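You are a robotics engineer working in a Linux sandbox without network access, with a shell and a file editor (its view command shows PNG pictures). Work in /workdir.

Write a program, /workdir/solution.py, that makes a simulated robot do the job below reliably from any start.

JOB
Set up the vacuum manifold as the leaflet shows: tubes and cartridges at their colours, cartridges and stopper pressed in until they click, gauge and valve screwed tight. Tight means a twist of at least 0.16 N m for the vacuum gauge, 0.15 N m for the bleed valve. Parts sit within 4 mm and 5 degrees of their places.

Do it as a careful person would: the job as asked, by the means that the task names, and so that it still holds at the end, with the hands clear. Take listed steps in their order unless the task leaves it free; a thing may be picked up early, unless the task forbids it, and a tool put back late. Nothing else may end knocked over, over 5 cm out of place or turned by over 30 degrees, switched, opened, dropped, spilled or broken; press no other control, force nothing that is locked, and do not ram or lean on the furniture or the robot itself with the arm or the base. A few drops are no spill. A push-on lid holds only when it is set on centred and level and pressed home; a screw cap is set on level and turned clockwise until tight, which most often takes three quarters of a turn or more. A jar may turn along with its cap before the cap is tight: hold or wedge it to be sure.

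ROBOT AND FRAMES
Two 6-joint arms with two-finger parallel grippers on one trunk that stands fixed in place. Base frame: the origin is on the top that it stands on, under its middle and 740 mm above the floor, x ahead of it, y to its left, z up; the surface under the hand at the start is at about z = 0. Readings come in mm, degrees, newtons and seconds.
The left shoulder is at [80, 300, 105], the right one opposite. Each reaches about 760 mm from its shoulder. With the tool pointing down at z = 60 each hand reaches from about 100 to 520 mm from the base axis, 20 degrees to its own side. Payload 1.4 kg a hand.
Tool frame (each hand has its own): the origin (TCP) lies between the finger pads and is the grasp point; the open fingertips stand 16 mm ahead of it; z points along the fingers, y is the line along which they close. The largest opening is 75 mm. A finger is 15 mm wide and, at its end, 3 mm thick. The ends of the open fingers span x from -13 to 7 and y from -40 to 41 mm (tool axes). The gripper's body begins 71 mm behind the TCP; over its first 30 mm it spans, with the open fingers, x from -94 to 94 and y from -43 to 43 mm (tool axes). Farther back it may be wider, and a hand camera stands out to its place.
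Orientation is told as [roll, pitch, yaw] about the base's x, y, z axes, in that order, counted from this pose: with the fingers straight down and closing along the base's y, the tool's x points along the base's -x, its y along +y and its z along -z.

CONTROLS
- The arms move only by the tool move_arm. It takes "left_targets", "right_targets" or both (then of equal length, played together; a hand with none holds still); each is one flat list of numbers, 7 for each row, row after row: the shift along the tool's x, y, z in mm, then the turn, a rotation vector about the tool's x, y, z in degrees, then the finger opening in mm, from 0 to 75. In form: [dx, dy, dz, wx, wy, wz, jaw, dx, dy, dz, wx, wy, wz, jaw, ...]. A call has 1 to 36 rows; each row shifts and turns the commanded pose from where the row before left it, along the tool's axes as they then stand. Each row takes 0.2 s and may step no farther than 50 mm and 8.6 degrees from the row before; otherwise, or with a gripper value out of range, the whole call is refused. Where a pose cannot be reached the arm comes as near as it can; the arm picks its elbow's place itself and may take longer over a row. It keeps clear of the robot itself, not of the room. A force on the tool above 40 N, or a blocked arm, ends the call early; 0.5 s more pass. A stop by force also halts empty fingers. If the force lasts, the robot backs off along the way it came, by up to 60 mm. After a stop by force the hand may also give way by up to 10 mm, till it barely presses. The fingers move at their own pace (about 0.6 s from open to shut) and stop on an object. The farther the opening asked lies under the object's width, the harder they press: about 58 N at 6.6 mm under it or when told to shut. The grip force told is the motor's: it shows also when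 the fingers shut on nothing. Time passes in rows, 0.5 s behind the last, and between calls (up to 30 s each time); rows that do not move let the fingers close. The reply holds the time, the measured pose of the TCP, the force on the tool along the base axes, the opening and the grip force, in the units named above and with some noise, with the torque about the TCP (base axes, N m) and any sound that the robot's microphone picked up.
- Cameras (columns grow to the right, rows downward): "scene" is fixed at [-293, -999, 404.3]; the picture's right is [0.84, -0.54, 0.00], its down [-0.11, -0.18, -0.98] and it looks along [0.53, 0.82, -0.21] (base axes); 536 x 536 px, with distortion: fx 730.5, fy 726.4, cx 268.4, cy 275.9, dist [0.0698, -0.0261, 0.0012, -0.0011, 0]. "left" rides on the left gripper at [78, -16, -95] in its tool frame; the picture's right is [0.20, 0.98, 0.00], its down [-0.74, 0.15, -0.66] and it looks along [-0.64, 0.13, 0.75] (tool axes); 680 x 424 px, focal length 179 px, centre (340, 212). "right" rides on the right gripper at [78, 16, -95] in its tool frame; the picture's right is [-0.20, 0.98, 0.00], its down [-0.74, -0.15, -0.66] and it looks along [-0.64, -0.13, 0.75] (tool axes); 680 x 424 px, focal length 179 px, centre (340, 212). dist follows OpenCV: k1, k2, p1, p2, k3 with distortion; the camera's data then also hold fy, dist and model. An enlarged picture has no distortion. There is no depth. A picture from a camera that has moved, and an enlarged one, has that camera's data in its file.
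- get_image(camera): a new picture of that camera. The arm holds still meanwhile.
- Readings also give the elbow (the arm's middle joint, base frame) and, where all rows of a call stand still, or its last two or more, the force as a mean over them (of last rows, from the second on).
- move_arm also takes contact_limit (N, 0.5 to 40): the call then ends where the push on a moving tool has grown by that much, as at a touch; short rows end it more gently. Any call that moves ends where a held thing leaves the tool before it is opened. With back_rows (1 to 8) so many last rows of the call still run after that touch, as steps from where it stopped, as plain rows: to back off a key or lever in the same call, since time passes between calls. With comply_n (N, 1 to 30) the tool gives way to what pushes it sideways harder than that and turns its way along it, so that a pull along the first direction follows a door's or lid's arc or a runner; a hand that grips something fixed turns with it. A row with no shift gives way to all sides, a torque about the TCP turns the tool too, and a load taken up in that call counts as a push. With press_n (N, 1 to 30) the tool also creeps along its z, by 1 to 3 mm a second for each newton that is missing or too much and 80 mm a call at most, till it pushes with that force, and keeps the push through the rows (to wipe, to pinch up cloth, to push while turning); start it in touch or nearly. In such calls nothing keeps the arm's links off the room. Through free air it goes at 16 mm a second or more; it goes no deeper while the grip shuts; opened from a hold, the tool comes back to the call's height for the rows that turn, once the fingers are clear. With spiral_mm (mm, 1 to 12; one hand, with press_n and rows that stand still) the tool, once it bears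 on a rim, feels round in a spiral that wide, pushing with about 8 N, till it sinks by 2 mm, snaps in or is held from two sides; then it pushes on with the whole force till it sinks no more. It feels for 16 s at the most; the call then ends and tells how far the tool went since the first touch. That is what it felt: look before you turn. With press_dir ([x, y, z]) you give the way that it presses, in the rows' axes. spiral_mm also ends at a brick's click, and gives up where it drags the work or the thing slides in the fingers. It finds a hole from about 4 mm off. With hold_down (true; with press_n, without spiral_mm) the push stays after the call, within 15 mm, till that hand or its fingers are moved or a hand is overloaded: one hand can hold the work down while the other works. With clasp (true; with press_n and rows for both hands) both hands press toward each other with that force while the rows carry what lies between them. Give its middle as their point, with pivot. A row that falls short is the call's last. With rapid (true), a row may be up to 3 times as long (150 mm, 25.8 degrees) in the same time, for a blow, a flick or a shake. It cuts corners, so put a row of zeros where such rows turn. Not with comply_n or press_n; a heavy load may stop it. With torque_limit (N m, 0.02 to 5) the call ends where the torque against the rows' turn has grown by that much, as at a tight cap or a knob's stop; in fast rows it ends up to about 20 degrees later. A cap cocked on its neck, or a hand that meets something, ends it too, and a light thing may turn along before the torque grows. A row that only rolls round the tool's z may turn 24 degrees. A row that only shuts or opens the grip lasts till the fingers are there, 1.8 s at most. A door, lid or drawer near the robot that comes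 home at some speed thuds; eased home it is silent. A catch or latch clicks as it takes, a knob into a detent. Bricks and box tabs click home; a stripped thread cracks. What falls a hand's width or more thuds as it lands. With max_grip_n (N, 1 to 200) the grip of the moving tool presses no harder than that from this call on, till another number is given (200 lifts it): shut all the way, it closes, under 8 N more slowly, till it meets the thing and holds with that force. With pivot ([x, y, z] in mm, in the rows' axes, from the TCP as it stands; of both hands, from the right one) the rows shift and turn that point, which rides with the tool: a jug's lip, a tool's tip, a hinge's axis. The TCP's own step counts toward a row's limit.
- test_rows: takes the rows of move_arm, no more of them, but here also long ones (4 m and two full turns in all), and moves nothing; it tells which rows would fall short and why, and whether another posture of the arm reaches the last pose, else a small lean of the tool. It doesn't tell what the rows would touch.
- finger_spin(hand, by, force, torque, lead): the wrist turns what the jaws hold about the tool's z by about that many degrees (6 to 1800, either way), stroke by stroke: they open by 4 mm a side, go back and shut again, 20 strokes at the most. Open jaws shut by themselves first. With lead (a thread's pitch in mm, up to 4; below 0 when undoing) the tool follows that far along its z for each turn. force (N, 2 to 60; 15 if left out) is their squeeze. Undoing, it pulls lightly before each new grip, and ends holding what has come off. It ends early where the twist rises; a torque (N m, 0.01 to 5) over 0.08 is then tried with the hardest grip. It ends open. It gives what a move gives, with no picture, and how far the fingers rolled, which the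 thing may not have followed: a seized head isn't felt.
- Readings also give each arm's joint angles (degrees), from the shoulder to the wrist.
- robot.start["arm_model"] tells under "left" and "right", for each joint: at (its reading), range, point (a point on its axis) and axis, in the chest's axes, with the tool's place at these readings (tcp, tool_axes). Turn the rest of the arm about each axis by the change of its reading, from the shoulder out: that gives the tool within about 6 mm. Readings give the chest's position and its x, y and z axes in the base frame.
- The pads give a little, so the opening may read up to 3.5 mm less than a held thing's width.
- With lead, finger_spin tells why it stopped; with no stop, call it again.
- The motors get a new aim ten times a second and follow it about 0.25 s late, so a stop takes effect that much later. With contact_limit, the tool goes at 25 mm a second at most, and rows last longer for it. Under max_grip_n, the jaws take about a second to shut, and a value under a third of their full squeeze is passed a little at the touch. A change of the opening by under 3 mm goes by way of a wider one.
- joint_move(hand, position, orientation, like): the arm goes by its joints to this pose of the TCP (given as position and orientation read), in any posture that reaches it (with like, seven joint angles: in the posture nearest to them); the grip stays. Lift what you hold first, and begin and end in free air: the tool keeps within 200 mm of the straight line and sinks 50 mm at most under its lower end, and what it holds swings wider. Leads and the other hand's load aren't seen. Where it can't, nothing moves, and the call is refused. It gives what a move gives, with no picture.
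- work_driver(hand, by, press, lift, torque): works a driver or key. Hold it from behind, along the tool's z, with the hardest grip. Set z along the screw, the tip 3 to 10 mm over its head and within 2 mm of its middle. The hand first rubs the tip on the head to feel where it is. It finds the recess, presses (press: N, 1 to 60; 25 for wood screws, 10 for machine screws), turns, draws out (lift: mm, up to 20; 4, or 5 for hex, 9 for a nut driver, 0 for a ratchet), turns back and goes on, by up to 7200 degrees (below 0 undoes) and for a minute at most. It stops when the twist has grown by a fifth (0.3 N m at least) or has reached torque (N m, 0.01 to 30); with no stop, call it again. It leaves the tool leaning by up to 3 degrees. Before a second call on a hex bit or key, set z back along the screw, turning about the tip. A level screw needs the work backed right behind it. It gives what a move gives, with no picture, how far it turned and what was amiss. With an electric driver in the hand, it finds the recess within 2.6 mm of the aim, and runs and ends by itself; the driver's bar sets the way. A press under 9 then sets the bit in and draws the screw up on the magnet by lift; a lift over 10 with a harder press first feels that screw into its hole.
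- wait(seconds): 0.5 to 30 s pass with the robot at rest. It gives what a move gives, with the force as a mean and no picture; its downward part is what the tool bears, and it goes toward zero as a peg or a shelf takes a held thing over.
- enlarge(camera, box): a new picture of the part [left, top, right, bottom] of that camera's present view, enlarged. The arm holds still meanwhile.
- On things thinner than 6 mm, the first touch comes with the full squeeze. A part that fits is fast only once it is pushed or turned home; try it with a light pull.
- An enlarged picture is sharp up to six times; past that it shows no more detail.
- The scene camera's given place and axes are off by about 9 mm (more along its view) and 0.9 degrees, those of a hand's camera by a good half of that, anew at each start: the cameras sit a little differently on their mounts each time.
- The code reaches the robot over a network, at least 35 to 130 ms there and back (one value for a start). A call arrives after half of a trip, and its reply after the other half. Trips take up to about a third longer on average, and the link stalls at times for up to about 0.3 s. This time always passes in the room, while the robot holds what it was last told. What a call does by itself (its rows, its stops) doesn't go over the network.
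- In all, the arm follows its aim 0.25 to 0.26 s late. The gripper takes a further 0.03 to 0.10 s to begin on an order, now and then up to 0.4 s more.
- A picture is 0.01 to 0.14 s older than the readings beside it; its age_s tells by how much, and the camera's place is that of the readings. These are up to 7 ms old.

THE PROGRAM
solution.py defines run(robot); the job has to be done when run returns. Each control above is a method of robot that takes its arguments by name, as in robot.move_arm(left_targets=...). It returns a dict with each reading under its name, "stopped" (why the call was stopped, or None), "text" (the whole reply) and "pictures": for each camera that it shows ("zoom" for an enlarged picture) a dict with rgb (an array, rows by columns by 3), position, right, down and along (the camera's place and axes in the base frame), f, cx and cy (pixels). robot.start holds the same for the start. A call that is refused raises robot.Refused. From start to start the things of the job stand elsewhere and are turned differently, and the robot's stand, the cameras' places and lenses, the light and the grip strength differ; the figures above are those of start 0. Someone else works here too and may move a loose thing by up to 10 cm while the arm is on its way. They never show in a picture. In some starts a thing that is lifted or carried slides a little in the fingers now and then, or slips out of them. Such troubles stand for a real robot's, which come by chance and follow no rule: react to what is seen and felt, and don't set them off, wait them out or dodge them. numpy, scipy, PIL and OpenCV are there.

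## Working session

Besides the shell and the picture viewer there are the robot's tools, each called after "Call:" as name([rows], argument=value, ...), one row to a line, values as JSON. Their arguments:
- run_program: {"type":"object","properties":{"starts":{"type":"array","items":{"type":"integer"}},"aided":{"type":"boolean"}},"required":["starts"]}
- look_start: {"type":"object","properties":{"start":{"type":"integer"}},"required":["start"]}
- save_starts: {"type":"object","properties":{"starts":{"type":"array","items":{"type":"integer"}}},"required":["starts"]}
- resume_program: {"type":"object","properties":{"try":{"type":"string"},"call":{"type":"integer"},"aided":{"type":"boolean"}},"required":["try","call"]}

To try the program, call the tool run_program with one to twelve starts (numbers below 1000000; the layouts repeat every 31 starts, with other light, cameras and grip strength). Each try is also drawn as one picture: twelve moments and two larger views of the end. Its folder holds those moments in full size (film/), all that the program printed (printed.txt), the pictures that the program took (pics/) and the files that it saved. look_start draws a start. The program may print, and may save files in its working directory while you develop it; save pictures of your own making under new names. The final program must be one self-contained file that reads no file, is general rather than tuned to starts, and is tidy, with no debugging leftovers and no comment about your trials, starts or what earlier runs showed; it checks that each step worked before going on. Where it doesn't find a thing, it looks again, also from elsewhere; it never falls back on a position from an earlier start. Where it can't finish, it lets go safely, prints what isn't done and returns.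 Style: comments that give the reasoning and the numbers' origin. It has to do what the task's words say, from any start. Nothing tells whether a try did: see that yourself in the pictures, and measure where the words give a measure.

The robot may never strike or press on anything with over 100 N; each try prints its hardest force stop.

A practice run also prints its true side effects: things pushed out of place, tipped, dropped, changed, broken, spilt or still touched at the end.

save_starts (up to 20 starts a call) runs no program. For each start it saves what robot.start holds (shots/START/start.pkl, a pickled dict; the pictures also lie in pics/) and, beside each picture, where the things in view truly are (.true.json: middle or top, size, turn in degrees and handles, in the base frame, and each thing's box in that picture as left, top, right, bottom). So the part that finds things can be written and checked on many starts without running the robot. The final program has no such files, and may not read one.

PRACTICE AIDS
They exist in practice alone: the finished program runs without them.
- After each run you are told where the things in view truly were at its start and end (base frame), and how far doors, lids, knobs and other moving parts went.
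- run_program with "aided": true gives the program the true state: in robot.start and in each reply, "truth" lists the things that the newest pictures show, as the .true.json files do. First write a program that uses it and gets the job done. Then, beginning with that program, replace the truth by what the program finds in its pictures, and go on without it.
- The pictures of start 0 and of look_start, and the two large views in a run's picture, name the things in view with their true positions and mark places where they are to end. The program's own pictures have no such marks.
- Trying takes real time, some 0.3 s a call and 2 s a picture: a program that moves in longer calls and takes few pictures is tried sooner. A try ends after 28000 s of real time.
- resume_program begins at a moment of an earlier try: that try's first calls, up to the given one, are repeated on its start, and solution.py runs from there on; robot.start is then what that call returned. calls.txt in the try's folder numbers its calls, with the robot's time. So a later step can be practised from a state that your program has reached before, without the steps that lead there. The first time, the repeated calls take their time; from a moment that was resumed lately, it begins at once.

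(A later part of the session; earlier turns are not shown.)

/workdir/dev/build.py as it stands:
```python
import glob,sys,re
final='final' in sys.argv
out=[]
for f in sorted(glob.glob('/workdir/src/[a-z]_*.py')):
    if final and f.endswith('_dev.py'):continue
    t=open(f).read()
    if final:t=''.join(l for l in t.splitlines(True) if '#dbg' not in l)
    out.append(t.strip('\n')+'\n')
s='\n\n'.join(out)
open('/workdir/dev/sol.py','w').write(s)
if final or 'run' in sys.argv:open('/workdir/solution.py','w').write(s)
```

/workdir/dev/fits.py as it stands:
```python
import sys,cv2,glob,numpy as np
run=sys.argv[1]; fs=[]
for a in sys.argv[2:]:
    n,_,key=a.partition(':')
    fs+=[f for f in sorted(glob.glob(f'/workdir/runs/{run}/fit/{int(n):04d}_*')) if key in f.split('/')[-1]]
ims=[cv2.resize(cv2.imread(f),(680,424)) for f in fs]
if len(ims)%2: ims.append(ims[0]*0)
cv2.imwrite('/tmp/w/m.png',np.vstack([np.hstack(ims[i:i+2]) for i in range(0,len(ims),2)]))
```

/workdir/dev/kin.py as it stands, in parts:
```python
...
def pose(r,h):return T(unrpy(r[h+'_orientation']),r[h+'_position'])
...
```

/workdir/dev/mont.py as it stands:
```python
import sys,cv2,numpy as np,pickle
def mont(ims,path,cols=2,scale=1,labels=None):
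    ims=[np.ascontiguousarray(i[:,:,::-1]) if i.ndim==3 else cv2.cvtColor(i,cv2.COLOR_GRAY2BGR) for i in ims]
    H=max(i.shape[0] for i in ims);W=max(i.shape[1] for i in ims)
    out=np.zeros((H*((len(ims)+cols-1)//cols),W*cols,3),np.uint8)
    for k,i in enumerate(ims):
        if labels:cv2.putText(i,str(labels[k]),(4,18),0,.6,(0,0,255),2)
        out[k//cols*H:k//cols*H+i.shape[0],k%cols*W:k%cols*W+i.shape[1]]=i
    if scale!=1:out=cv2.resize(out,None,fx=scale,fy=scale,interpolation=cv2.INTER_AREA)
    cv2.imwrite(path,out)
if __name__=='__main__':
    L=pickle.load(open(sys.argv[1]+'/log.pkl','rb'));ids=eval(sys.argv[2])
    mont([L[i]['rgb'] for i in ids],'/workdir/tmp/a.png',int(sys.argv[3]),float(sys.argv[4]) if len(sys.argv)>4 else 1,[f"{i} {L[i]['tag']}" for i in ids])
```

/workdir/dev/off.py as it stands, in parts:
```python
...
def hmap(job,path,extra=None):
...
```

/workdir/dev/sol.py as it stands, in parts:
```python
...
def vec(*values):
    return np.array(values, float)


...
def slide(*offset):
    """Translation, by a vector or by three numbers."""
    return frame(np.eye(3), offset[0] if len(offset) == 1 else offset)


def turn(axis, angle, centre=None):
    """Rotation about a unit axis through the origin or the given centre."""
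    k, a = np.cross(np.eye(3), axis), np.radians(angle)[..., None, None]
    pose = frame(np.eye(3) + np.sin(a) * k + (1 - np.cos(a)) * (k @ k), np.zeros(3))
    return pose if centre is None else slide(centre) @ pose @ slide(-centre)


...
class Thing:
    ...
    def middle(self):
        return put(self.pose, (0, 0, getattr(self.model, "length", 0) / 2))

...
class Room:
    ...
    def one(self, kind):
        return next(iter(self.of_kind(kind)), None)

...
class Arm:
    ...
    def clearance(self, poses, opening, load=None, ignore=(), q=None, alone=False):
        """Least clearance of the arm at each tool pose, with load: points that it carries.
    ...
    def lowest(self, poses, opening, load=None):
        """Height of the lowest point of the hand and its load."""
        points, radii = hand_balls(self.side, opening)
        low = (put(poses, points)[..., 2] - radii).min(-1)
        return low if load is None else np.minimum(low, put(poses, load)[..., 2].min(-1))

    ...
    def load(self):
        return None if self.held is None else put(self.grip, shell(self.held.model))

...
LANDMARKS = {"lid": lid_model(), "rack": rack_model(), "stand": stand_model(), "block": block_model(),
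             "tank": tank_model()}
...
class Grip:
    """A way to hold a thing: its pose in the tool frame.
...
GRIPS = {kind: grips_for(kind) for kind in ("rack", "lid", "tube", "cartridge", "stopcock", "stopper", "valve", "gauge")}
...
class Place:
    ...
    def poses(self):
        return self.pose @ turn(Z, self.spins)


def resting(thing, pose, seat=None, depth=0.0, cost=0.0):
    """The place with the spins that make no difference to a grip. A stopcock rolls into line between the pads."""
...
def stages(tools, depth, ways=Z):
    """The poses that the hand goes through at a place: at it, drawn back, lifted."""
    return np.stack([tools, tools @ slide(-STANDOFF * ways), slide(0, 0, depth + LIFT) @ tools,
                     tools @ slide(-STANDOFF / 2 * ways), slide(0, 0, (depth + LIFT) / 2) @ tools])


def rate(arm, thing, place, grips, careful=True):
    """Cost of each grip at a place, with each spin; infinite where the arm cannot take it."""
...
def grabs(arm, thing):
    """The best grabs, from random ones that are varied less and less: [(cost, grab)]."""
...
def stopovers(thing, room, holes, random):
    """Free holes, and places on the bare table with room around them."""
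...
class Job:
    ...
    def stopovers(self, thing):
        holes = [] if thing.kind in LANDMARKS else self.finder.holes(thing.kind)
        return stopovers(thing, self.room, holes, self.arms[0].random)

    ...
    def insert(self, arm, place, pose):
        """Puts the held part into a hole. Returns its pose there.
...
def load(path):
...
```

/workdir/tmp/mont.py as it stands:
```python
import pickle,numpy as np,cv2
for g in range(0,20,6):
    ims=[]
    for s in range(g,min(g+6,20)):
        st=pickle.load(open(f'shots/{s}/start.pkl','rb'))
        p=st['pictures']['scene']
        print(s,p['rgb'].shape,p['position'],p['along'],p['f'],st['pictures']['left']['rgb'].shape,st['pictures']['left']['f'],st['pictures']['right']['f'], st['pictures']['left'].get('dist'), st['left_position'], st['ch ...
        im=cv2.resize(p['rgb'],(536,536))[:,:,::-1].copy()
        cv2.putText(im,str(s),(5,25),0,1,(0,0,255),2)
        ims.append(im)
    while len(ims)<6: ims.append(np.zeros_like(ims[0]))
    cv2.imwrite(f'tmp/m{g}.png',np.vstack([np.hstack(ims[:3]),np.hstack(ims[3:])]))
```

View /workdir/runs/046_start26/film.png

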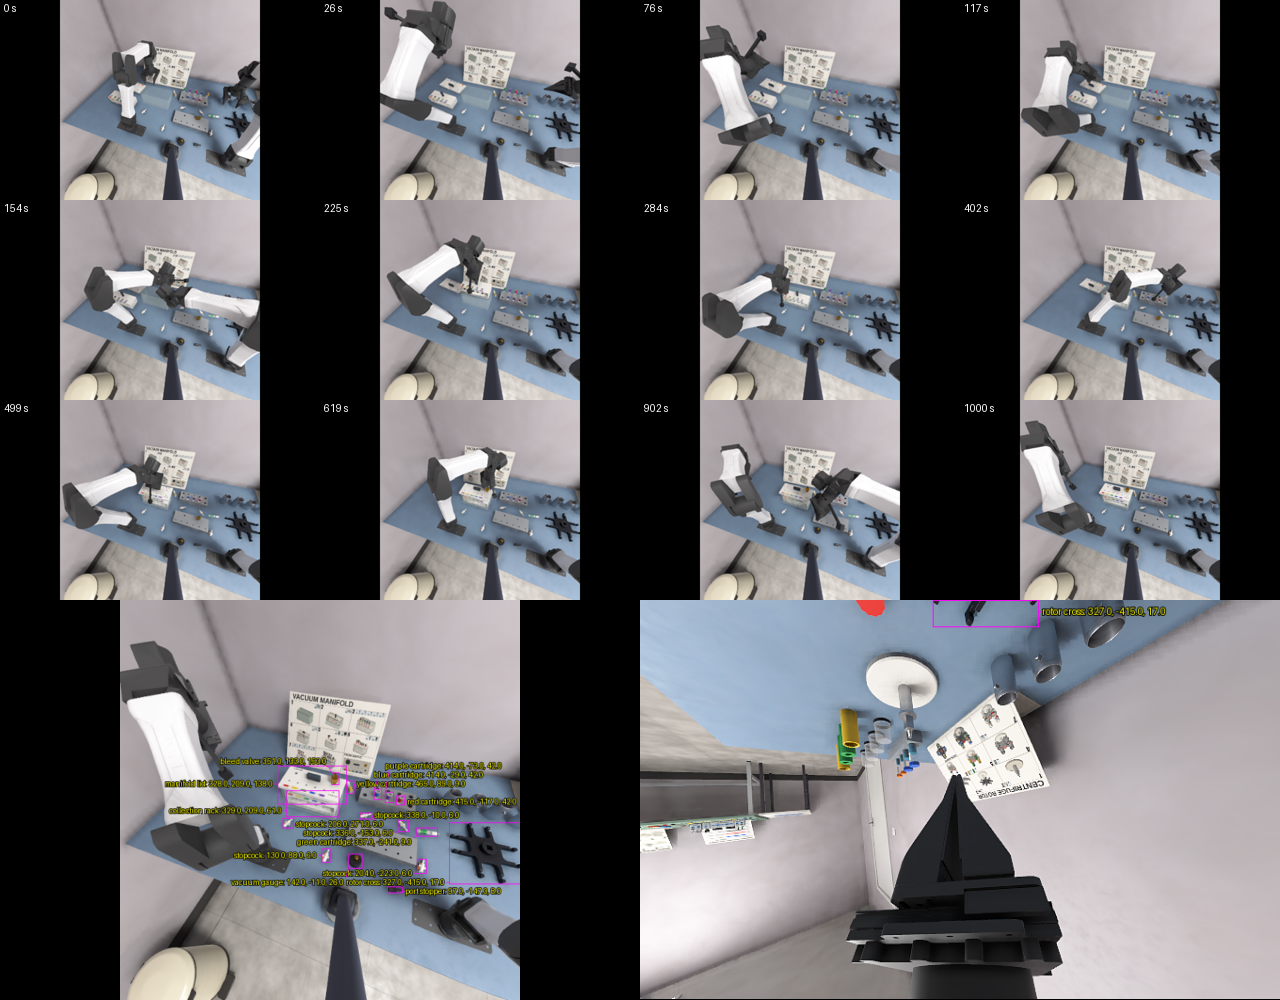

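```bash
cd /workdir; mkdir -p /tmp/w; python3 dev/build.py; cat > /tmp/w/g.py <<'E'
import sys; sys.path.insert(0,'/workdir/dev')
from off import *
import time
for cp in ('c449','c567'):
    job=load(f'/workdir/runs/046_start26/{cp}.pkl')[0]
    g=job.room.one('gauge'); print(cp,g.pose.round(2))
    hmap(job,f'/tmp/w/h_{cp}.png',[g.middle])
    for arm in job.arms:
        pl=resting(g,g.pose)
        G=GRIPS['gauge']
        c=rate(arm,g,pl,G,False); d=rate(arm,g,pl,G,True)
        print(arm.name,'reach',[(round(x.slant),int(np.isfinite(r).sum()),int(np.isfinite(s).sum()),round(float(s.min()),1)) for x,r,s in zip(G,c,d) if np.isfinite(r).any()])
        for x,r in zip(G,c):
            if np.isfinite(r).any() and x.slant>127 and not x.lying:
                tools=(pl.poses()@x.tool)[np.isfinite(r)]
                gaps=arm.clearance(stages(tools,0).reshape(-1,4,4),x.opening,ignore=(g,),alone=True).reshape(5,-1)
                k=gaps.min(0).argmax(); print('  ',x.slant,gaps[:,k].round(1),arm.lowest(tools[k],x.opening).round(1))
        print(' grabs',[(round(c,1),x.opening) for c,x in grabs(arm,g)])
a=cv2.imread('/tmp/w/h_c449.png');b=cv2.imread('/tmp/w/h_c567.png');print(a.shape)
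cv2.imwrite('/tmp/w/m.png',np.vstack([a[200:,400:1200],b[200:,400:1200]]))
E
python3 /tmp/w/g.py
```

```text
c449 [[ -1.    0.   -0.   62.5]
 [ -0.    1.    0.  -46.3]
 [  0.    0.   -1.   52.3]
 [  0.    0.    0.    1. ]]
left reach [(103, 3, 0, inf), (115, 10, 0, inf), (127, 12, 0, inf), (138, 14, 0, inf), (-105, 14, 0, inf), (-117, 16, 0, inf), (128, 12, 0, inf), (141, 14, 0, inf), (154, 18, 0, inf), (167, 25, 0, inf), (180, 25, 0, inf), (193, 23, 0, inf), (206, 21, 0, inf), (219, 19, 0, inf), (232, 17, 0, inf)]
   128 [-30.7 -22.8 -19.8 -23.4 -23.7] -37.7
   141 [ -9.4  -8.6  -6.1 -10.7  -9.4] -14.7
   154 [-3.5 13.2  0.8  1.9  0.8] 1.2
   167 [-2.2  5.1 -2.2  1.4 -2.2] 1.9
   180 [-4.  -3.7 -4.  -3.8 -4. ] 3.0
   193 [-22.5 -22.1 -22.5 -22.5 -22.5] 1.9
   206 [-21.7 -21.4 -21.7 -22.5 -21.7] 1.1
   219 [-22.  -22.1 -22.  -22.2 -22. ] 0.8
   232 [-22.3 -19.5 -22.3 -22.1 -22.3] -0.4
 grabs [(np.float64(0.1), np.float64(26.0)), (np.float64(0.1), np.float64(26.0)), (np.float64(0.2), np.float64(26.0)), (np.float64(0.2), np.float64(26.0)), (np.float64(0.2), np.float64(40.0))]
right reach [(103, 6, 0, inf), (115, 14, 0, inf), (127, 16, 0, inf), (138, 20, 0, inf), (-105, 3, 0, inf), (-117, 9, 0, inf), (128, 16, 0, inf), (141, 22, 0, inf), (154, 27, 0, inf), (167, 27, 0, inf), (180, 25, 0, inf), (193, 23, 0, inf), (206, 21, 0, inf), (219, 19, 0, inf), (232, 17, 0, inf)]
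   128 [-30.6  -9.8 -23.8 -18.3 -23.8] -37.6
   141 [-8.1 -6.1 -8.1 -5.5 -8.1] -14.5
   154 [-10.7   6.1 -10.7  -2.4 -10.7] 1.3
   167 [-13.6 -12.  -13.6 -10.9 -13.6] 1.8
   180 [-17.1 -16.8 -17.1 -16.9 -17.1] 3.0
   193 [-28.3 -28.8 -28.3 -28.9 -28.3] 1.9
   206 [-32.8 -18.7 -32.8 -26.2 -32.8] 1.3
   219 [-16.    7.5 -16.   -4.5 -16. ] 1.0
   232 [-2.  -0.1 -2.   1.8 -2. ] -2.3
 grabs [(np.float64(0.0), np.float64(26.0)), (np.float64(0.0), np.float64(26.0)), (np.float64(0.0), np.float64(26.0)), (np.float64(0.0), np.float64(26.0)), (np.float64(0.0), np.float64(26.0))]
c567 [[ -1.   -0.    0.  125.7]
 [  0.    1.    0.  -12.8]
 [ -0.    0.   -1.   51.8]
 [  0.    0.    0.    1. ]]
left reach [(103, 4, 0, inf), (115, 10, 0, inf), (127, 12, 0, inf), (138, 14, 0, inf), (-105, 8, 0, inf), (-117, 15, 0, inf), (128, 12, 0, inf), (141, 15, 0, inf), (154, 21, 0, inf), (167, 25, 8, 1.3), (180, 25, 11, 0.8), (193, 23, 9, 0.9), (206, 21, 11, 1.1), (219, 19, 10, 1.3), (232, 17, 0, inf)]
   128 [-30.5 -27.6 -21.3 -19.6 -23.5] -37.5
   141 [-10.5 -16.6 -11.6 -20.2 -11. ] -14.3
   154 [-7.3 17.   5.2  4.6 -1.8] 0.7
   167 [ 8.6 13.2 15.2 14.1 15.1] 1.6
   180 [ 9.7 26.4 17.9 18.8 16.7] 2.7
   193 [ 8.7 25.4 18.  19.  15.7] 1.7
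   206 [ 7.9 23.4 17.8 18.8 14.9] 0.9
   219 [ 7.6 21.3 17.6 18.  14.6] 0.6
   232 [ 7.  19.8 16.8 16.9 13.5] 0.0
 grabs [(np.float64(0.0), np.float64(52.0)), (np.float64(0.0), np.float64(26.0)), (np.float64(0.0), np.float64(26.0)), (np.float64(0.0), np.float64(26.0)), (np.float64(0.0), np.float64(26.0))]
right reach [(103, 5, 0, inf), (115, 11, 0, inf), (127, 14, 0, inf), (138, 17, 0, inf), (-105, 6, 0, inf), (-117, 13, 0, inf), (128, 14, 0, inf), (141, 18, 0, inf), (154, 27, 0, inf), (167, 26, 8, 1.1), (180, 25, 11, 0.8), (193, 23, 8, 0.9), (206, 21, 10, 1.1), (219, 19, 10, 1.3), (232, 17, 0, inf)]
   128 [-31.1 -15.3 -22.  -19.2 -25.6] -38.1
   141 [-21.7 -15.3 -11.1 -11.8 -14.7] -14.9
   154 [ 3.6 20.7  9.1 11.9  3.9] 0.9
   167 [ 8.7 25.4 17.9 19.  15.7] 1.7
   180 [ 9.7 26.4 18.1 18.9 16.7] 2.7
   193 [ 8.6 24.9 17.7 18.6 15.6] 1.6
   206 [ 7.9 22.5 17.5 18.1 14.9] 0.9
   219 [ 7.6 11.9 17.1 17.2 14.6] 0.6
   232 [ 4.1 13.2 13.9 10.4  8.9] -2.9
 grabs [(np.float64(0.0), np.float64(26.0)), (np.float64(0.0), np.float64(26.0)), (np.float64(0.0), np.float64(26.0)), (np.float64(0.0), np.float64(26.0)), (np.float64(0.0), np.float64(26.0))]
(648, 1436, 3)
```

```bash
cd /workdir; cat > /tmp/w/g2.py <<'E'
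import sys; sys.path.insert(0,'/workdir/dev')
from off import *
import time
for cp in ('c449','c567'):
    job=load(f'/workdir/runs/046_start26/{cp}.pkl')[0]
    g=job.room.one('gauge'); print(cp,g.pose[:3,3].round(1))
    print([ (t.name,t.middle.round().tolist(),t.done) for t in job.room.things if t.kind in LANDMARKS or t.kind=='valve'])
    S=job.stopovers(g); print(len(S), [ (p.seat and p.seat.kind) for p in S[:3]])
    G=GRIPS['gauge']
    goals=job.goals(g); print('goals',len(goals))
    for arm in job.arms:
        for p in goals+S[:1]:
            d=rate(arm,g,p,G,True); c=rate(arm,g,p,G,False)
            print(arm.name,p.seat and p.seat.kind,[(round(x.slant),int(np.isfinite(r).sum()),int(np.isfinite(s).sum()),round(float(s.min()),1)) for x,r,s in zip(G,c,d) if np.isfinite(r).any()])
        t=np.array([rate(arm,g,p,G,True).min(1) for p in S[1:60]])
        print(arm.name,'table',[(round(x.slant),x.lying,int(np.isfinite(c).sum())) for x,c in zip(G,t.T)])
E
python3 /tmp/w/g2.py
```

```text
c449 [ 62.5 -46.3  52.3]
[('stand', [420.0, -83.0, 0.0], False), ('block', [220.0, -84.0, 1.0], False), ('rack', [318.0, 201.0, 7.0], np.True_), ('lid', [317.0, 203.0, 115.0], np.True_), ('tank', [316.0, 202.0, 0.0], False), ('valve', [339.0, 126.0, 152.0], True)]
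201 ['block', None, None]
goals 1
left lid [(-30, 7, 3, 7.5), (-22, 7, 3, 7.7), (-15, 7, 0, inf), (-8, 6, 0, inf), (8, 16, 0, inf), (15, 16, 8, 2.3), (22, 16, 11, 0.5), (30, 16, 12, 0.4), (38, 16, 12, 0.5), (45, 15, 12, 2.3), (52, 14, 12, 4.3), (62, 14, 11, 14.7), (68, 13, 9, 21.7), (75, 12, 9, 38.7), (83, 8, 6, 40.2), (92, 7, 0, inf), (-42, 8, 2, 17.0), (-50, 7, 2, 18.7), (-60, 6, 0, inf), (-70, 6, 0, inf)]
left block [(-30, 10, 6, 0.4), (-22, 12, 7, 0.3), (-15, 14, 10, 0.2), (-8, 22, 12, 0.1), (0, 25, 25, 0.4), (8, 23, 23, 0.1), (15, 23, 23, 0.2), (22, 22, 18, 0.3), (30, 21, 15, 0.4), (38, 21, 12, 0.5), (45, 19, 12, 0.6), (52, 18, 12, 0.7), (62, 17, 5, 3.5), (68, 15, 5, 8.5), (75, 15, 0, inf), (83, 11, 0, inf), (-42, 10, 0, inf), (-50, 10, 0, inf), (-60, 6, 0, inf), (-70, 6, 0, inf)]
left table [(-30, False, 0), (-22, False, 0), (-15, False, 0), (-8, False, 0), (0, False, 0), (8, False, 0), (15, False, 0), (22, False, 0), (30, False, 0), (38, False, 0), (45, False, 0), (52, False, 0), (62, True, 16), (68, True, 16), (75, True, 19), (83, True, 19), (92, True, 21), (103, True, 21), (115, True, 18), (127, True, 14), (138, True, 12), (-42, True, 20), (-50, True, 25), (-60, True, 27), (-70, True, 32), (-80, True, 33), (-92, True, 32), (-105, True, 21), (-117, True, 17), (128, False, 16), (141, False, 12), (154, False, 0), (167, False, 0), (180, False, 0), (193, False, 0), (206, False, 0), (219, False, 0), (232, False, 0)]
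right lid [(62, 8, 2, 24.5), (68, 8, 3, 27.0), (75, 10, 3, 44.0), (83, 12, 3, 44.0), (92, 12, 1, 61.1)]
right block [(-30, 14, 10, 0.4), (-22, 18, 12, 0.3), (-15, 26, 16, 0.2), (-8, 26, 26, 0.1), (0, 24, 24, 0.0), (8, 24, 24, 0.1), (15, 22, 22, 0.2), (22, 22, 22, 0.3), (30, 20, 20, 0.4), (38, 20, 19, 0.5), (45, 18, 18, 0.6), (52, 18, 16, 0.7), (62, 16, 5, 3.5), (68, 14, 3, 8.7), (75, 12, 0, inf), (83, 4, 0, inf), (-42, 13, 3, 0.5), (-50, 12, 0, inf), (-60, 9, 0, inf), (-70, 6, 0, inf), (-80, 1, 0, inf)]
right table [(-30, False, 0), (-22, False, 0), (-15, False, 0), (-8, False, 0), (0, False, 0), (8, False, 0), (15, False, 0), (22, False, 0), (30, False, 0), (38, False, 0), (45, False, 0), (52, False, 0), (62, True, 2), (68, True, 4), (75, True, 3), (83, True, 3), (92, True, 3), (103, True, 4), (115, True, 3), (127, True, 3), (138, True, 0), (-42, True, 4), (-50, True, 6), (-60, True, 7), (-70, True, 8), (-80, True, 8), (-92, True, 5), (-105, True, 2), (-117, True, 0), (128, False, 3), (141, False, 0), (154, False, 0), (167, False, 0), (180, False, 0), (193, False, 0), (206, False, 0), (219, False, 0), (232, False, 0)]
c567 [125.7 -12.8  51.8]
[('stand', [421.0, -83.0, 1.0], False), ('block', [220.0, -84.0, 1.0], False), ('rack', [318.0, 201.0, 7.0], np.True_), ('lid', [317.0, 203.0, 115.0], np.True_), ('tank', [316.0, 203.0, 0.0], False), ('valve', [339.0, 126.0, 152.0], True)]
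201 ['block', None, None]
goals 1
left lid [(-30, 7, 3, 7.5), (-22, 7, 3, 7.7), (-15, 7, 0, inf), (-8, 6, 0, inf), (8, 16, 0, inf), (15, 16, 8, 2.3), (22, 16, 11, 0.5), (30, 16, 12, 0.4), (38, 16, 12, 0.5), (45, 15, 12, 2.3), (52, 14, 12, 4.3), (62, 14, 11, 14.7), (68, 13, 9, 21.7), (75, 12, 9, 38.7), (83, 8, 6, 40.2), (92, 7, 0, inf), (-42, 8, 2, 17.0), (-50, 7, 2, 18.6), (-60, 6, 0, inf), (-70, 6, 0, inf)]
left block [(-30, 10, 6, 0.4), (-22, 12, 7, 0.3), (-15, 14, 10, 0.2), (-8, 22, 12, 0.1), (0, 25, 25, 0.4), (8, 23, 23, 0.1), (15, 23, 23, 0.2), (22, 22, 18, 0.3), (30, 21, 15, 0.4), (38, 21, 12, 0.5), (45, 19, 12, 0.6), (52, 18, 12, 0.7), (62, 17, 5, 3.5), (68, 15, 5, 8.5), (75, 15, 0, inf), (83, 11, 0, inf), (-42, 10, 0, inf), (-50, 10, 0, inf), (-60, 6, 0, inf), (-70, 6, 0, inf)]
left table [(-30, False, 0), (-22, False, 0), (-15, False, 0), (-8, False, 0), (0, False, 0), (8, False, 0), (15, False, 0), (22, False, 0), (30, False, 0), (38, False, 0), (45, False, 0), (52, False, 0), (62, True, 15), (68, True, 20), (75, True, 21), (83, True, 25), (92, True, 27), (103, True, 25), (115, True, 23), (127, True, 21), (138, True, 20), (-42, True, 19), (-50, True, 23), (-60, True, 24), (-70, True, 25), (-80, True, 28), (-92, True, 30), (-105, True, 26), (-117, True, 20), (128, False, 22), (141, False, 18), (154, False, 0), (167, False, 0), (180, False, 0), (193, False, 0), (206, False, 0), (219, False, 0), (232, False, 0)]
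right lid [(62, 8, 2, 24.5), (68, 8, 3, 27.0), (75, 10, 3, 44.0), (83, 12, 3, 44.0), (92, 12, 1, 61.1)]
right block [(-30, 14, 10, 0.4), (-22, 18, 12, 0.3), (-15, 26, 16, 0.2), (-8, 26, 26, 0.1), (0, 24, 24, 0.0), (8, 24, 24, 0.1), (15, 22, 22, 0.2), (22, 22, 22, 0.3), (30, 20, 20, 0.4), (38, 20, 18, 0.5), (45, 18, 18, 0.6), (52, 18, 16, 0.7), (62, 16, 5, 3.5), (68, 14, 3, 8.7), (75, 12, 0, inf), (83, 4, 0, inf), (-42, 13, 3, 0.5), (-50, 12, 0, inf), (-60, 9, 0, inf), (-70, 6, 0, inf), (-80, 1, 0, inf)]
right table [(-30, False, 0), (-22, False, 0), (-15, False, 0), (-8, False, 0), (0, False, 0), (8, False, 0), (15, False, 0), (22, False, 0), (30, False, 0), (38, False, 0), (45, False, 0), (52, False, 0), (62, True, 0), (68, True, 1), (75, True, 1), (83, True, 1), (92, True, 3), (103, True, 4), (115, True, 4), (127, True, 2), (138, True, 1), (-42, True, 0), (-50, True, 2), (-60, True, 3), (-70, True, 4), (-80, True, 6), (-92, True, 4), (-105, True, 3), (-117, True, 1), (128, False, 4), (141, False, 1), (154, False, 0), (167, False, 0), (180, False, 0), (193, False, 0), (206, False, 0), (219, False, 0), (232, False, 0)]
```

View /tmp/w/m.png

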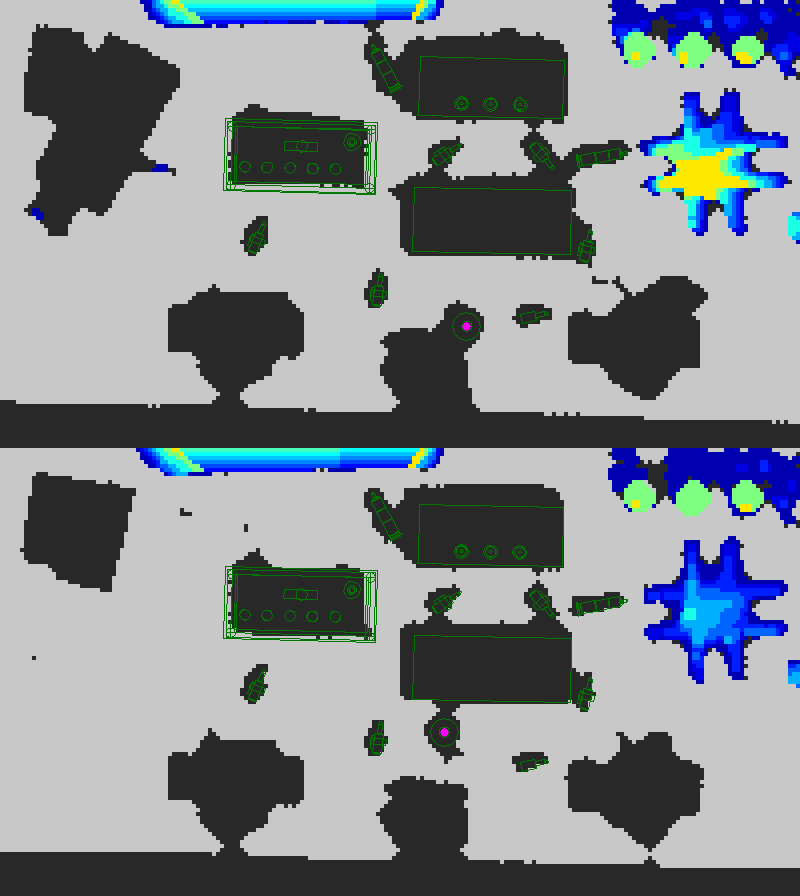

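```bash
cd /workdir; grep -n "^FINGER\|^PALM" -A2 src/*.py | head; cat > /tmp/w/g3.py <<'E'
import sys; sys.path.insert(0,'/workdir/dev')
from off import *
job=load(f'/workdir/runs/046_start26/c567.pkl')[0]
g=job.room.one('gauge'); arm=job.arms[0]
down=slide(0,0,0.7)@g.pose; side=resting(g,g.model.rests[0]).pose
print(down[2,3],side.round(2))
for z,w in ((42,42),(38,42),(36,42),(20,14),(16,14)):
  for ahead in (6,9,11):
    row=[]
    for s in (110,120,128,135,141,148,154,212,219,226,232,238,243,250):
        G=Grip((0,0,z),w,s,0,0,ahead)
        a=arm.lowest(down@G.tool,G.opening); b=arm.lowest(side@turn(Z,vec(0,180))@G.tool,G.opening).max()
        row.append(f"{s}:{a:.0f}/{b:.0f}")
    print(z,ahead,' '.join(row))
E
python3 /tmp/w/g3.py; grep -n "stopcock" runs/046_start52/say.txt | grep -v "p0.[012]" | sed -n 1,80p | cut -c1-120
```

```text
src/c_parts.py:189:FINGER = [(16, -5, 2.7), (-5, -24, 6), (-14, -32, 7.5), (-22, -42, 11), (-30, -62, 15), (-38, -96, 19), (-56, -96, 22)]
src/c_parts.py:190:PALM = (-96, -43, -100), (8, 43, -55)
src/c_parts.py-191-
src/c_parts.py-192-
52.518209686403324 [[-0. -0.  1.  0.]
 [ 0. -1.  0.  0.]
 [ 1.  0.  0. 21.]
 [ 0.  0.  0.  1.]]
42 6 110:-66/10 120:-52/9 128:-39/9 135:-27/10 141:-17/10 148:-4/-6 154:-1/-21 212:-1/-38 219:-1/-27 226:-1/-15 232:-3/-4 238:-17/7 243:-29/9 250:-46/10
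42 9 110:-65/12 120:-50/12 128:-37/12 135:-25/12 141:-14/12 148:-1/-5 154:1/-19 212:1/-36 219:1/-25 226:1/-13 232:-1/-2 238:-16/9 243:-28/12 250:-45/12
42 11 110:-64/14 120:-49/14 128:-36/13 135:-24/13 141:-13/13 148:0/-4 154:3/-19 212:3/-35 219:3/-24 226:2/-11 232:0/-0 238:-15/11 243:-27/14 250:-44/14
38 6 110:-62/10 120:-48/9 128:-35/9 135:-23/10 141:-13/10 148:0/-6 154:3/-21 212:3/-38 219:3/-27 226:3/-15 232:1/-4 238:-13/7 243:-25/9 250:-42/10
38 9 110:-61/12 120:-46/12 128:-33/12 135:-21/12 141:-10/12 148:3/-5 154:5/-19 212:5/-36 219:5/-25 226:5/-13 232:3/-2 238:-12/9 243:-24/12 250:-41/12
38 11 110:-60/14 120:-45/14 128:-32/13 135:-20/13 141:-9/13 148:4/-4 154:7/-19 212:7/-35 219:7/-24 226:6/-11 232:4/-0 238:-11/11 243:-23/14 250:-40/14
36 6 110:-60/10 120:-46/9 128:-33/9 135:-21/10 141:-11/10 148:2/-6 154:5/-21 212:5/-38 219:5/-27 226:5/-15 232:3/-4 238:-11/7 243:-23/9 250:-40/10
36 9 110:-59/12 120:-44/12 128:-31/12 135:-19/12 141:-8/12 148:5/-5 154:7/-19 212:7/-36 219:7/-25 226:7/-13 232:5/-2 238:-10/9 243:-22/12 250:-39/12
36 11 110:-58/14 120:-43/14 128:-30/13 135:-18/13 141:-7/13 148:6/-4 154:9/-19 212:9/-35 219:9/-24 226:8/-11 232:6/-0 238:-9/11 243:-21/14 250:-38/14
20 6 110:-44/10 120:-30/9 128:-17/9 135:-5/10 141:5/10 148:18/-6 154:21/-21 212:21/-38 219:21/-27 226:21/-15 232:19/-4 238:5/7 243:-7/9 250:-24/10
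20 9 110:-43/12 120:-28/12 128:-15/12 135:-3/12 141:8/12 148:21/-5 154:23/-19 212:23/-36 219:23/-25 226:23/-13 232:21/-2 238:6/9 243:-6/12 250:-23/12
20 11 110:-42/14 120:-27/14 128:-14/13 135:-2/13 141:9/13 148:22/-4 154:25/-19 212:25/-35 219:25/-24 226:25/-11 232:22/-0 238:7/11 243:-5/14 250:-22/14
16 6 110:-40/10 120:-26/9 128:-13/9 135:-1/10 141:9/10 148:22/-6 154:25/-21 212:25/-38 219:25/-27 226:25/-15 232:23/-4 238:9/7 243:-3/9 250:-20/10
16 9 110:-39/12 120:-24/12 128:-11/12 135:1/12 141:12/12 148:25/-5 154:27/-19 212:27/-36 219:27/-25 226:27/-13 232:25/-2 238:10/9 243:-2/12 250:-19/12
16 11 110:-38/14 120:-23/14 128:-10/13 135:2/13 141:13/13 148:26/-4 154:29/-19 212:29/-35 219:29/-24 226:29/-11 232:26/-0 238:11/11 243:-1/14 250:-18/14
51:[120]   fit 86 ('stopcock', None) g0.92 n221 p0.98 [453.6  83.4   6.6]
53:[122]   fit 87 ('stopcock', None) g0.95 n233 p1.00 [ 487.9 -154.7    5.8]
55:[124]   fit 88 ('stopcock', None) g0.94 n231 p0.98 [ 193.4 -144.     6.2]
57:[126]   fit 89 ('stopcock', None) g0.92 n240 p0.94 [  96.5 -170.     5.8]
59:[128]   fit 90 ('stopcock', None) g0.43 n209 p0.67 [ 360.1 -262.4    6.1]
60:[130]   fit 91 ('stopcock', None) g0.36 n195 p0.33 [ 369.3 -266.4   43.3]
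61:[130]   fit 91 ('stopcock', None) g0.26 n227 p0.40 [ 358.8 -264.7   42.5]
62:[130]   fit 90 propped ('stopcock', None) g0.59 n238 p0.30 [ 361.1 -255.5   17.2]
63:[130]   fit 91 propped ('stopcock', None) g0.59 n238 p0.30 [ 361.1 -255.5   17.2]
69:[136]   fit 94 ('stopcock', None) g0.35 n230 p0.51 [ 470.5 -476.9    6.4]
70:[136]   fit 94 ('stopcock', None) g0.26 n238 p0.40 [ 494.6 -479.8    6.5]
81:[148]   fit 99 propped ('stopcock', None) g0.31 n136 p0.76 [ 359.1 -109.8   38.7]
82:[148]   fit 100 propped ('stopcock', None) g0.31 n136 p0.76 [ 359.1 -109.8   38.7]
96:[161]   fit 105 propped ('stopcock', None) g0.19 n448 p0.35 [300.9  -2.3  -7.4]
97:[161]   fit 106 propped ('stopcock', None) g0.19 n448 p0.35 [300.9  -2.3  -7.4]
99:[164]   fit 107 ('stopcock', None) g0.74 n177 p0.45 [ 337.5 -205.8    6.4]
100:[164]   fit 107 ('stopcock', None) g0.36 n162 p0.55 [ 339.9 -245.2    6.5]
101:[166]   fit 108 ('stopcock', None) g0.58 n190 p0.63 [ 339.7 -203.4    6.1]
102:[166]   fit 108 ('stopcock', None) g0.43 n115 p0.48 [ 302.2 -212.8    6.6]
103:[166]   fit 107 propped ('stopcock', None) g0.67 n408 p0.65 [ 337.8 -206.1    2.5]
104:[166]   fit 108 propped ('stopcock', None) g0.67 n408 p0.65 [ 337.8 -206.1    2.5]
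119:[191]   fit 121 ('stopcock', None) g0.19 n236 p0.33 [352.  108.4   6.6]
124:[195]   fit 123 ('stopcock', None) g0.41 n123 p0.86 [345.8 377.4  66.6]
125:[195]   fit 122 propped ('stopcock', None) g0.26 n290 p0.82 [341.9 378.5  66.7]
126:[195]   fit 123 propped ('stopcock', None) g0.26 n290 p0.82 [341.9 378.5  66.7]
155:[299]   fit 205 ('stopcock', None) g0.17 n243 p0.47 [282.5  44.4   6.4]
157:[299]   fit 204 propped ('stopcock', None) g0.22 n403 p0.31 [287.3   8.1 -16.2]
158:[299]   fit 205 propped ('stopcock', None) g0.22 n403 p0.31 [287.3   8.1 -16.2]
166:[305]   fit 208 ('stopcock', None) g0.68 n178 p0.40 [ 337.3 -206.2    6.5]
167:[305]   fit 208 ('stopcock', None) g0.43 n88 p0.41 [ 322.3 -248.5    6.4]
169:[307]   fit 208 propped ('stopcock', None) g0.72 n325 p0.46 [ 336.9 -206.7    3.1]
170:[307]   fit 209 propped ('stopcock', None) g0.72 n325 p0.46 [ 336.9 -206.7    3.1]
172:[309]   fit 210 ('stopcock', None) g0.36 n239 p0.44 [ 516.3 -532.1    6.7]
185:[323]   fit 217 ('stopcock', None) g0.29 n119 p0.86 [361.2 349.6  66.9]
186:[323]   fit 216 propped ('stopcock', None) g0.36 n90 p0.30 [338.1 339.2  55.2]
187:[323]   fit 217 propped ('stopcock', None) g0.36 n90 p0.30 [338.1 339.2  55.2]
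194:[335]   fit 223 ('stopcock', None) g0.20 n247 p0.42 [389.3  38.    6.5]
195:[335]   fit 223 ('stopcock', None) g0.18 n227 p0.43 [332.6  -3.8   6.4]
196:[335]   fit 222 propped ('stopcock', None) g0.25 n484 p0.32 [366.7 -15.6   3.2]
197:[335]   fit 223 propped ('stopcock', None) g0.25 n484 p0.32 [366.7 -15.6   3.2]
206:[343]   fit 227 ('stopcock', None) g0.17 n252 p0.50 [326.3  -7.7   6.5]
207:[343]   fit 227 ('stopcock', None) g0.23 n235 p0.36 [312.3  -5.9   6.4]
211:[348]   fit 229 ('stopcock', None) g0.31 n231 p0.47 [ 483.7 -626.5    6.4]
212:[348]   fit 229 ('stopcock', None) g0.28 n234 p0.42 [ 482.3 -633.1    6.6]
234:[372]   fit 240 propped ('stopcock', None) g0.22 n459 p0.50 [335.  306.6  87.1]
235:[372]   fit 241 propped ('stopcock', None) g0.22 n459 p0.50 [335.  306.6  87.1]
254:[395]   fit 252 propped ('stopcock', None) g0.18 n426 p0.38 [376.   11.8  43. ]
255:[395]   fit 253 propped ('stopcock', None) g0.18 n426 p0.38 [376.   11.8  43. ]
270:[421]   fit 265 propped ('stopcock', None) g0.23 n371 p0.67 [323.6 318.1  65.3]
271:[421]   fit 266 propped ('stopcock', None) g0.23 n371 p0.67 [323.6 318.1  65.3]
273:[425]   fit 268 ('stopcock', None) g0.03 n132 p0.33 [252.2 -71.8   6.1]
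275:[429]   fit 270 ('stopcock', None) g0.11 n137 p0.43 [252.7 -71.8   8.3]
279:[437]   fit 273 propped ('stopcock', None) g0.30 n426 p0.31 [ 518.4 -394.6   31.2]
280:[437]   fit 274 propped ('stopcock', None) g0.30 n426 p0.31 [ 518.4 -394.6   31.2]
284:[441]   fit 275 propped ('stopcock', None) g0.29 n440 p0.32 [ -85.6 -601.8   50.9]
285:[441]   fit 276 propped ('stopcock', None) g0.29 n440 p0.32 [ -85.6 -601.8   50.9]
289:[445]   fit 278 ('stopcock', None) g0.23 n242 p0.31 [-106.9 -469.4    7.4]
290:[445]   fit 278 ('stopcock', None) g0.19 n232 p0.33 [ -88.1 -449.4    6.6]
291:[445]   fit 277 propped ('stopcock', None) g0.30 n484 p0.36 [-109.7 -524.3    2.3]
292:[445]   fit 278 propped ('stopcock', None) g0.30 n484 p0.36 [-109.7 -524.3    2.3]
294:[448]   fit 279 propped ('stopcock', None) g0.23 n48 p0.33 [255.  276.3  25.4]
295:[448]   fit 280 propped ('stopcock', None) g0.23 n48 p0.33 [255.  276.3  25.4]
297:[450]   fit 281 ('stopcock', None) g0.09 n232 p0.36 [304.5  -2.7   6.5]
303:[456]   fit 284 ('stopcock', None) g0.18 n228 p0.31 [-50.5 315.8   6.5]
305:[456]   fit 283 propped ('stopcock', None) g0.24 n457 p0.51 [-49.8 293.4   4.3]
306:[456]   fit 284 propped ('stopcock', None) g0.24 n457 p0.51 [-49.8 293.4   4.3]
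314:[467]   fit 291 ('stopcock', None) g0.73 n173 p0.36 [ 336.2 -206.     6. ]
316:[469]   fit 292 ('stopcock', None) g0.25 n201 p0.42 [ 249.3 -192.1    8.8]
317:[469]   fit 291 propped ('stopcock', None) g0.45 n347 p0.41 [ 330.9 -261.    44. ]
318:[469]   fit 292 propped ('stopcock', None) g0.45 n347 p0.41 [ 330.9 -261.    44. ]
342:[563]   fit 370 ('stopcock', None) g0.24 n241 p0.31 [326.7 -11.8   6.5]
344:[565]   fit 371 ('stopcock', None) g0.17 n241 p0.51 [307.1 -23.9   6.6]
351:[569]   fit 373 ('stopcock', None) g0.76 n164 p0.53 [ 336.5 -205.5    6.4]
352:[569]   fit 373 ('stopcock', None) g0.35 n97 p0.35 [ 320.8 -247.4    6.3]
353:[571]   fit 374 ('stopcock', None) g0.61 n193 p0.53 [ 337.4 -205.5    6.2]
354:[571]   fit 374 ('stopcock', None) g0.44 n63 p0.31 [ 321.7 -250.9    6.5]
355:[571]   fit 373 propped ('stopcock', None) g0.68 n386 p0.53 [ 336.7 -205.8    5.3]
356:[571]   fit 374 propped ('stopcock', None) g0.68 n386 p0.53 [ 336.7 -205.8    5.3]
370:[584]   fit 379 propped ('stopcock', None) g0.43 n415 p0.33 [ 505.3 -571.3    4.5]
371:[584]   fit 380 propped ('stopcock', None) g0.43 n415 p0.33 [ 505.3 -571.3    4.5]
```

```bash
cd /workdir; python3 dev/fits.py 046_start52 107 108 208; grep -n "def stopcock_model" -A28 src/c_parts.py; grep -n "def paint_score" -A22 src/b_vision.py; grep -n "def slim" -A16 src/c_parts.py
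```

```text
121:def stopcock_model():
122-    """The lever is on the -y end of the cross barrel."""
123-    m = Model(0.9)
124-    m.cone(0, 4.7, 1.7, 3.2, rims=(1, 0))
125-    m.cone(4.7, 19, 3.2, rims=(0, 1), paint="white")
126-    m.cone(19, 48, 6.52, rims=(1, 0), paint="white")
127-    m.cone(48, 49, 6.52, 5.5, rims=(0, 1))
128-    m.gap = 0.5
129-    m.ring(EYE, 49, 2.3)  # the dark socket shows best of all
130-    m.gap = 0.9
131-    m.cone(-11, 11, 4.5, place=slide(0, 0, 30) @ turn(X, -90))
132-    m.box((-1.3, -11, 22.5), (1.3, -7.2, 42), edges=False)
133-    m.spots(LEVER, (0, 0, 0), "orange", 1)
134-    slim(m, 49, [(6.5, 90, roll) for roll in (-10, 10, 170, 190)], ("white", 30, 480), (0.005, 0.007))
135-    m.patches[1] = "orange", vec(0, -9.3, 34), 55
136-    return m
137-
138-
139-def stopper_model():
140-    m = Model(0.9, layer="dark")
141-    m.cone(0, 4.7, 1.7, 3.2, rims=(1, 0))
142-    m.cone(4.7, 19, 3.2, rims=(0, 0), paint="black")
143-    m.cone(19, 40, 7.4, paint="black")
144-    m.spots(corners((-4, -4, 40), (4, 4, 40)), Z, "black", 1)
145-    return slim(m, 40, [(7.4, 90, 0)], ("black", 26, 460), (0.0, 0.03))
146-
147-
148-def valve_model():
149-    m = Model(1.0, layer="brass")
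317:def paint_score(model, shot, poses):
318-    """For each pose, how well the spots of the model that face the camera show their paints (0..1)."""
319-    total = weights = 0
320-    for points, normals, paint, weight in model.paints:
321-        world = put(poses, points)
322-        facing = (unit(shot.cam[:3, 3] - world) * (put(poses, points + normals) - world)).sum(-1)
323-        seen = shot.sees(world.reshape(-1, 3)).reshape(world.shape[:-1]) & ((facing > 0.2) | ~normals.any(1))
324-        total = total + weight * (shot.sample(shot.mask(paint), shot.project(world)) & seen).sum(-1) / np.maximum(
325-            seen.sum(-1), 3)
326-        weights = weights + weight * np.minimum(seen.sum(-1) / 3, 1)
327-    return total / np.maximum(weights, 1.5)
87:def slim(m, length, rests, patch, small=(0.004, 0.012)):
88-    """rests: the ways in which the part lies, as (tip height, tilt, roll).
89-
90-    patch: paint, z and area (mm2) of the patch by which it is first spotted.
91-    """
92-    m.length, m.small = length, small
93-    m.patches = [(patch[0], patch[1] * Z, patch[2])] * 2  # on the table, and on top of a pale fixture
94-    m.rests = [slide(0, 0, z) @ turn(Y, tilt) @ turn(Z, roll) for z, tilt, roll in rests]
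95-    return m
96-
97-
98-def tube_model(colour):
99-    m = Model(1.2)
100-    m.cone(0, 8, 4, 8, rims=(0, 0), opaque=False)
101-    m.cones, m.bowls = [], [(vec(0, 0, 8), 8)]
102-    m.cone(8, 75.2, 8, rims=(0, 0), opaque=False)
103-    m.cone(75.2, 95.2, 8.05, paint=colour)
```

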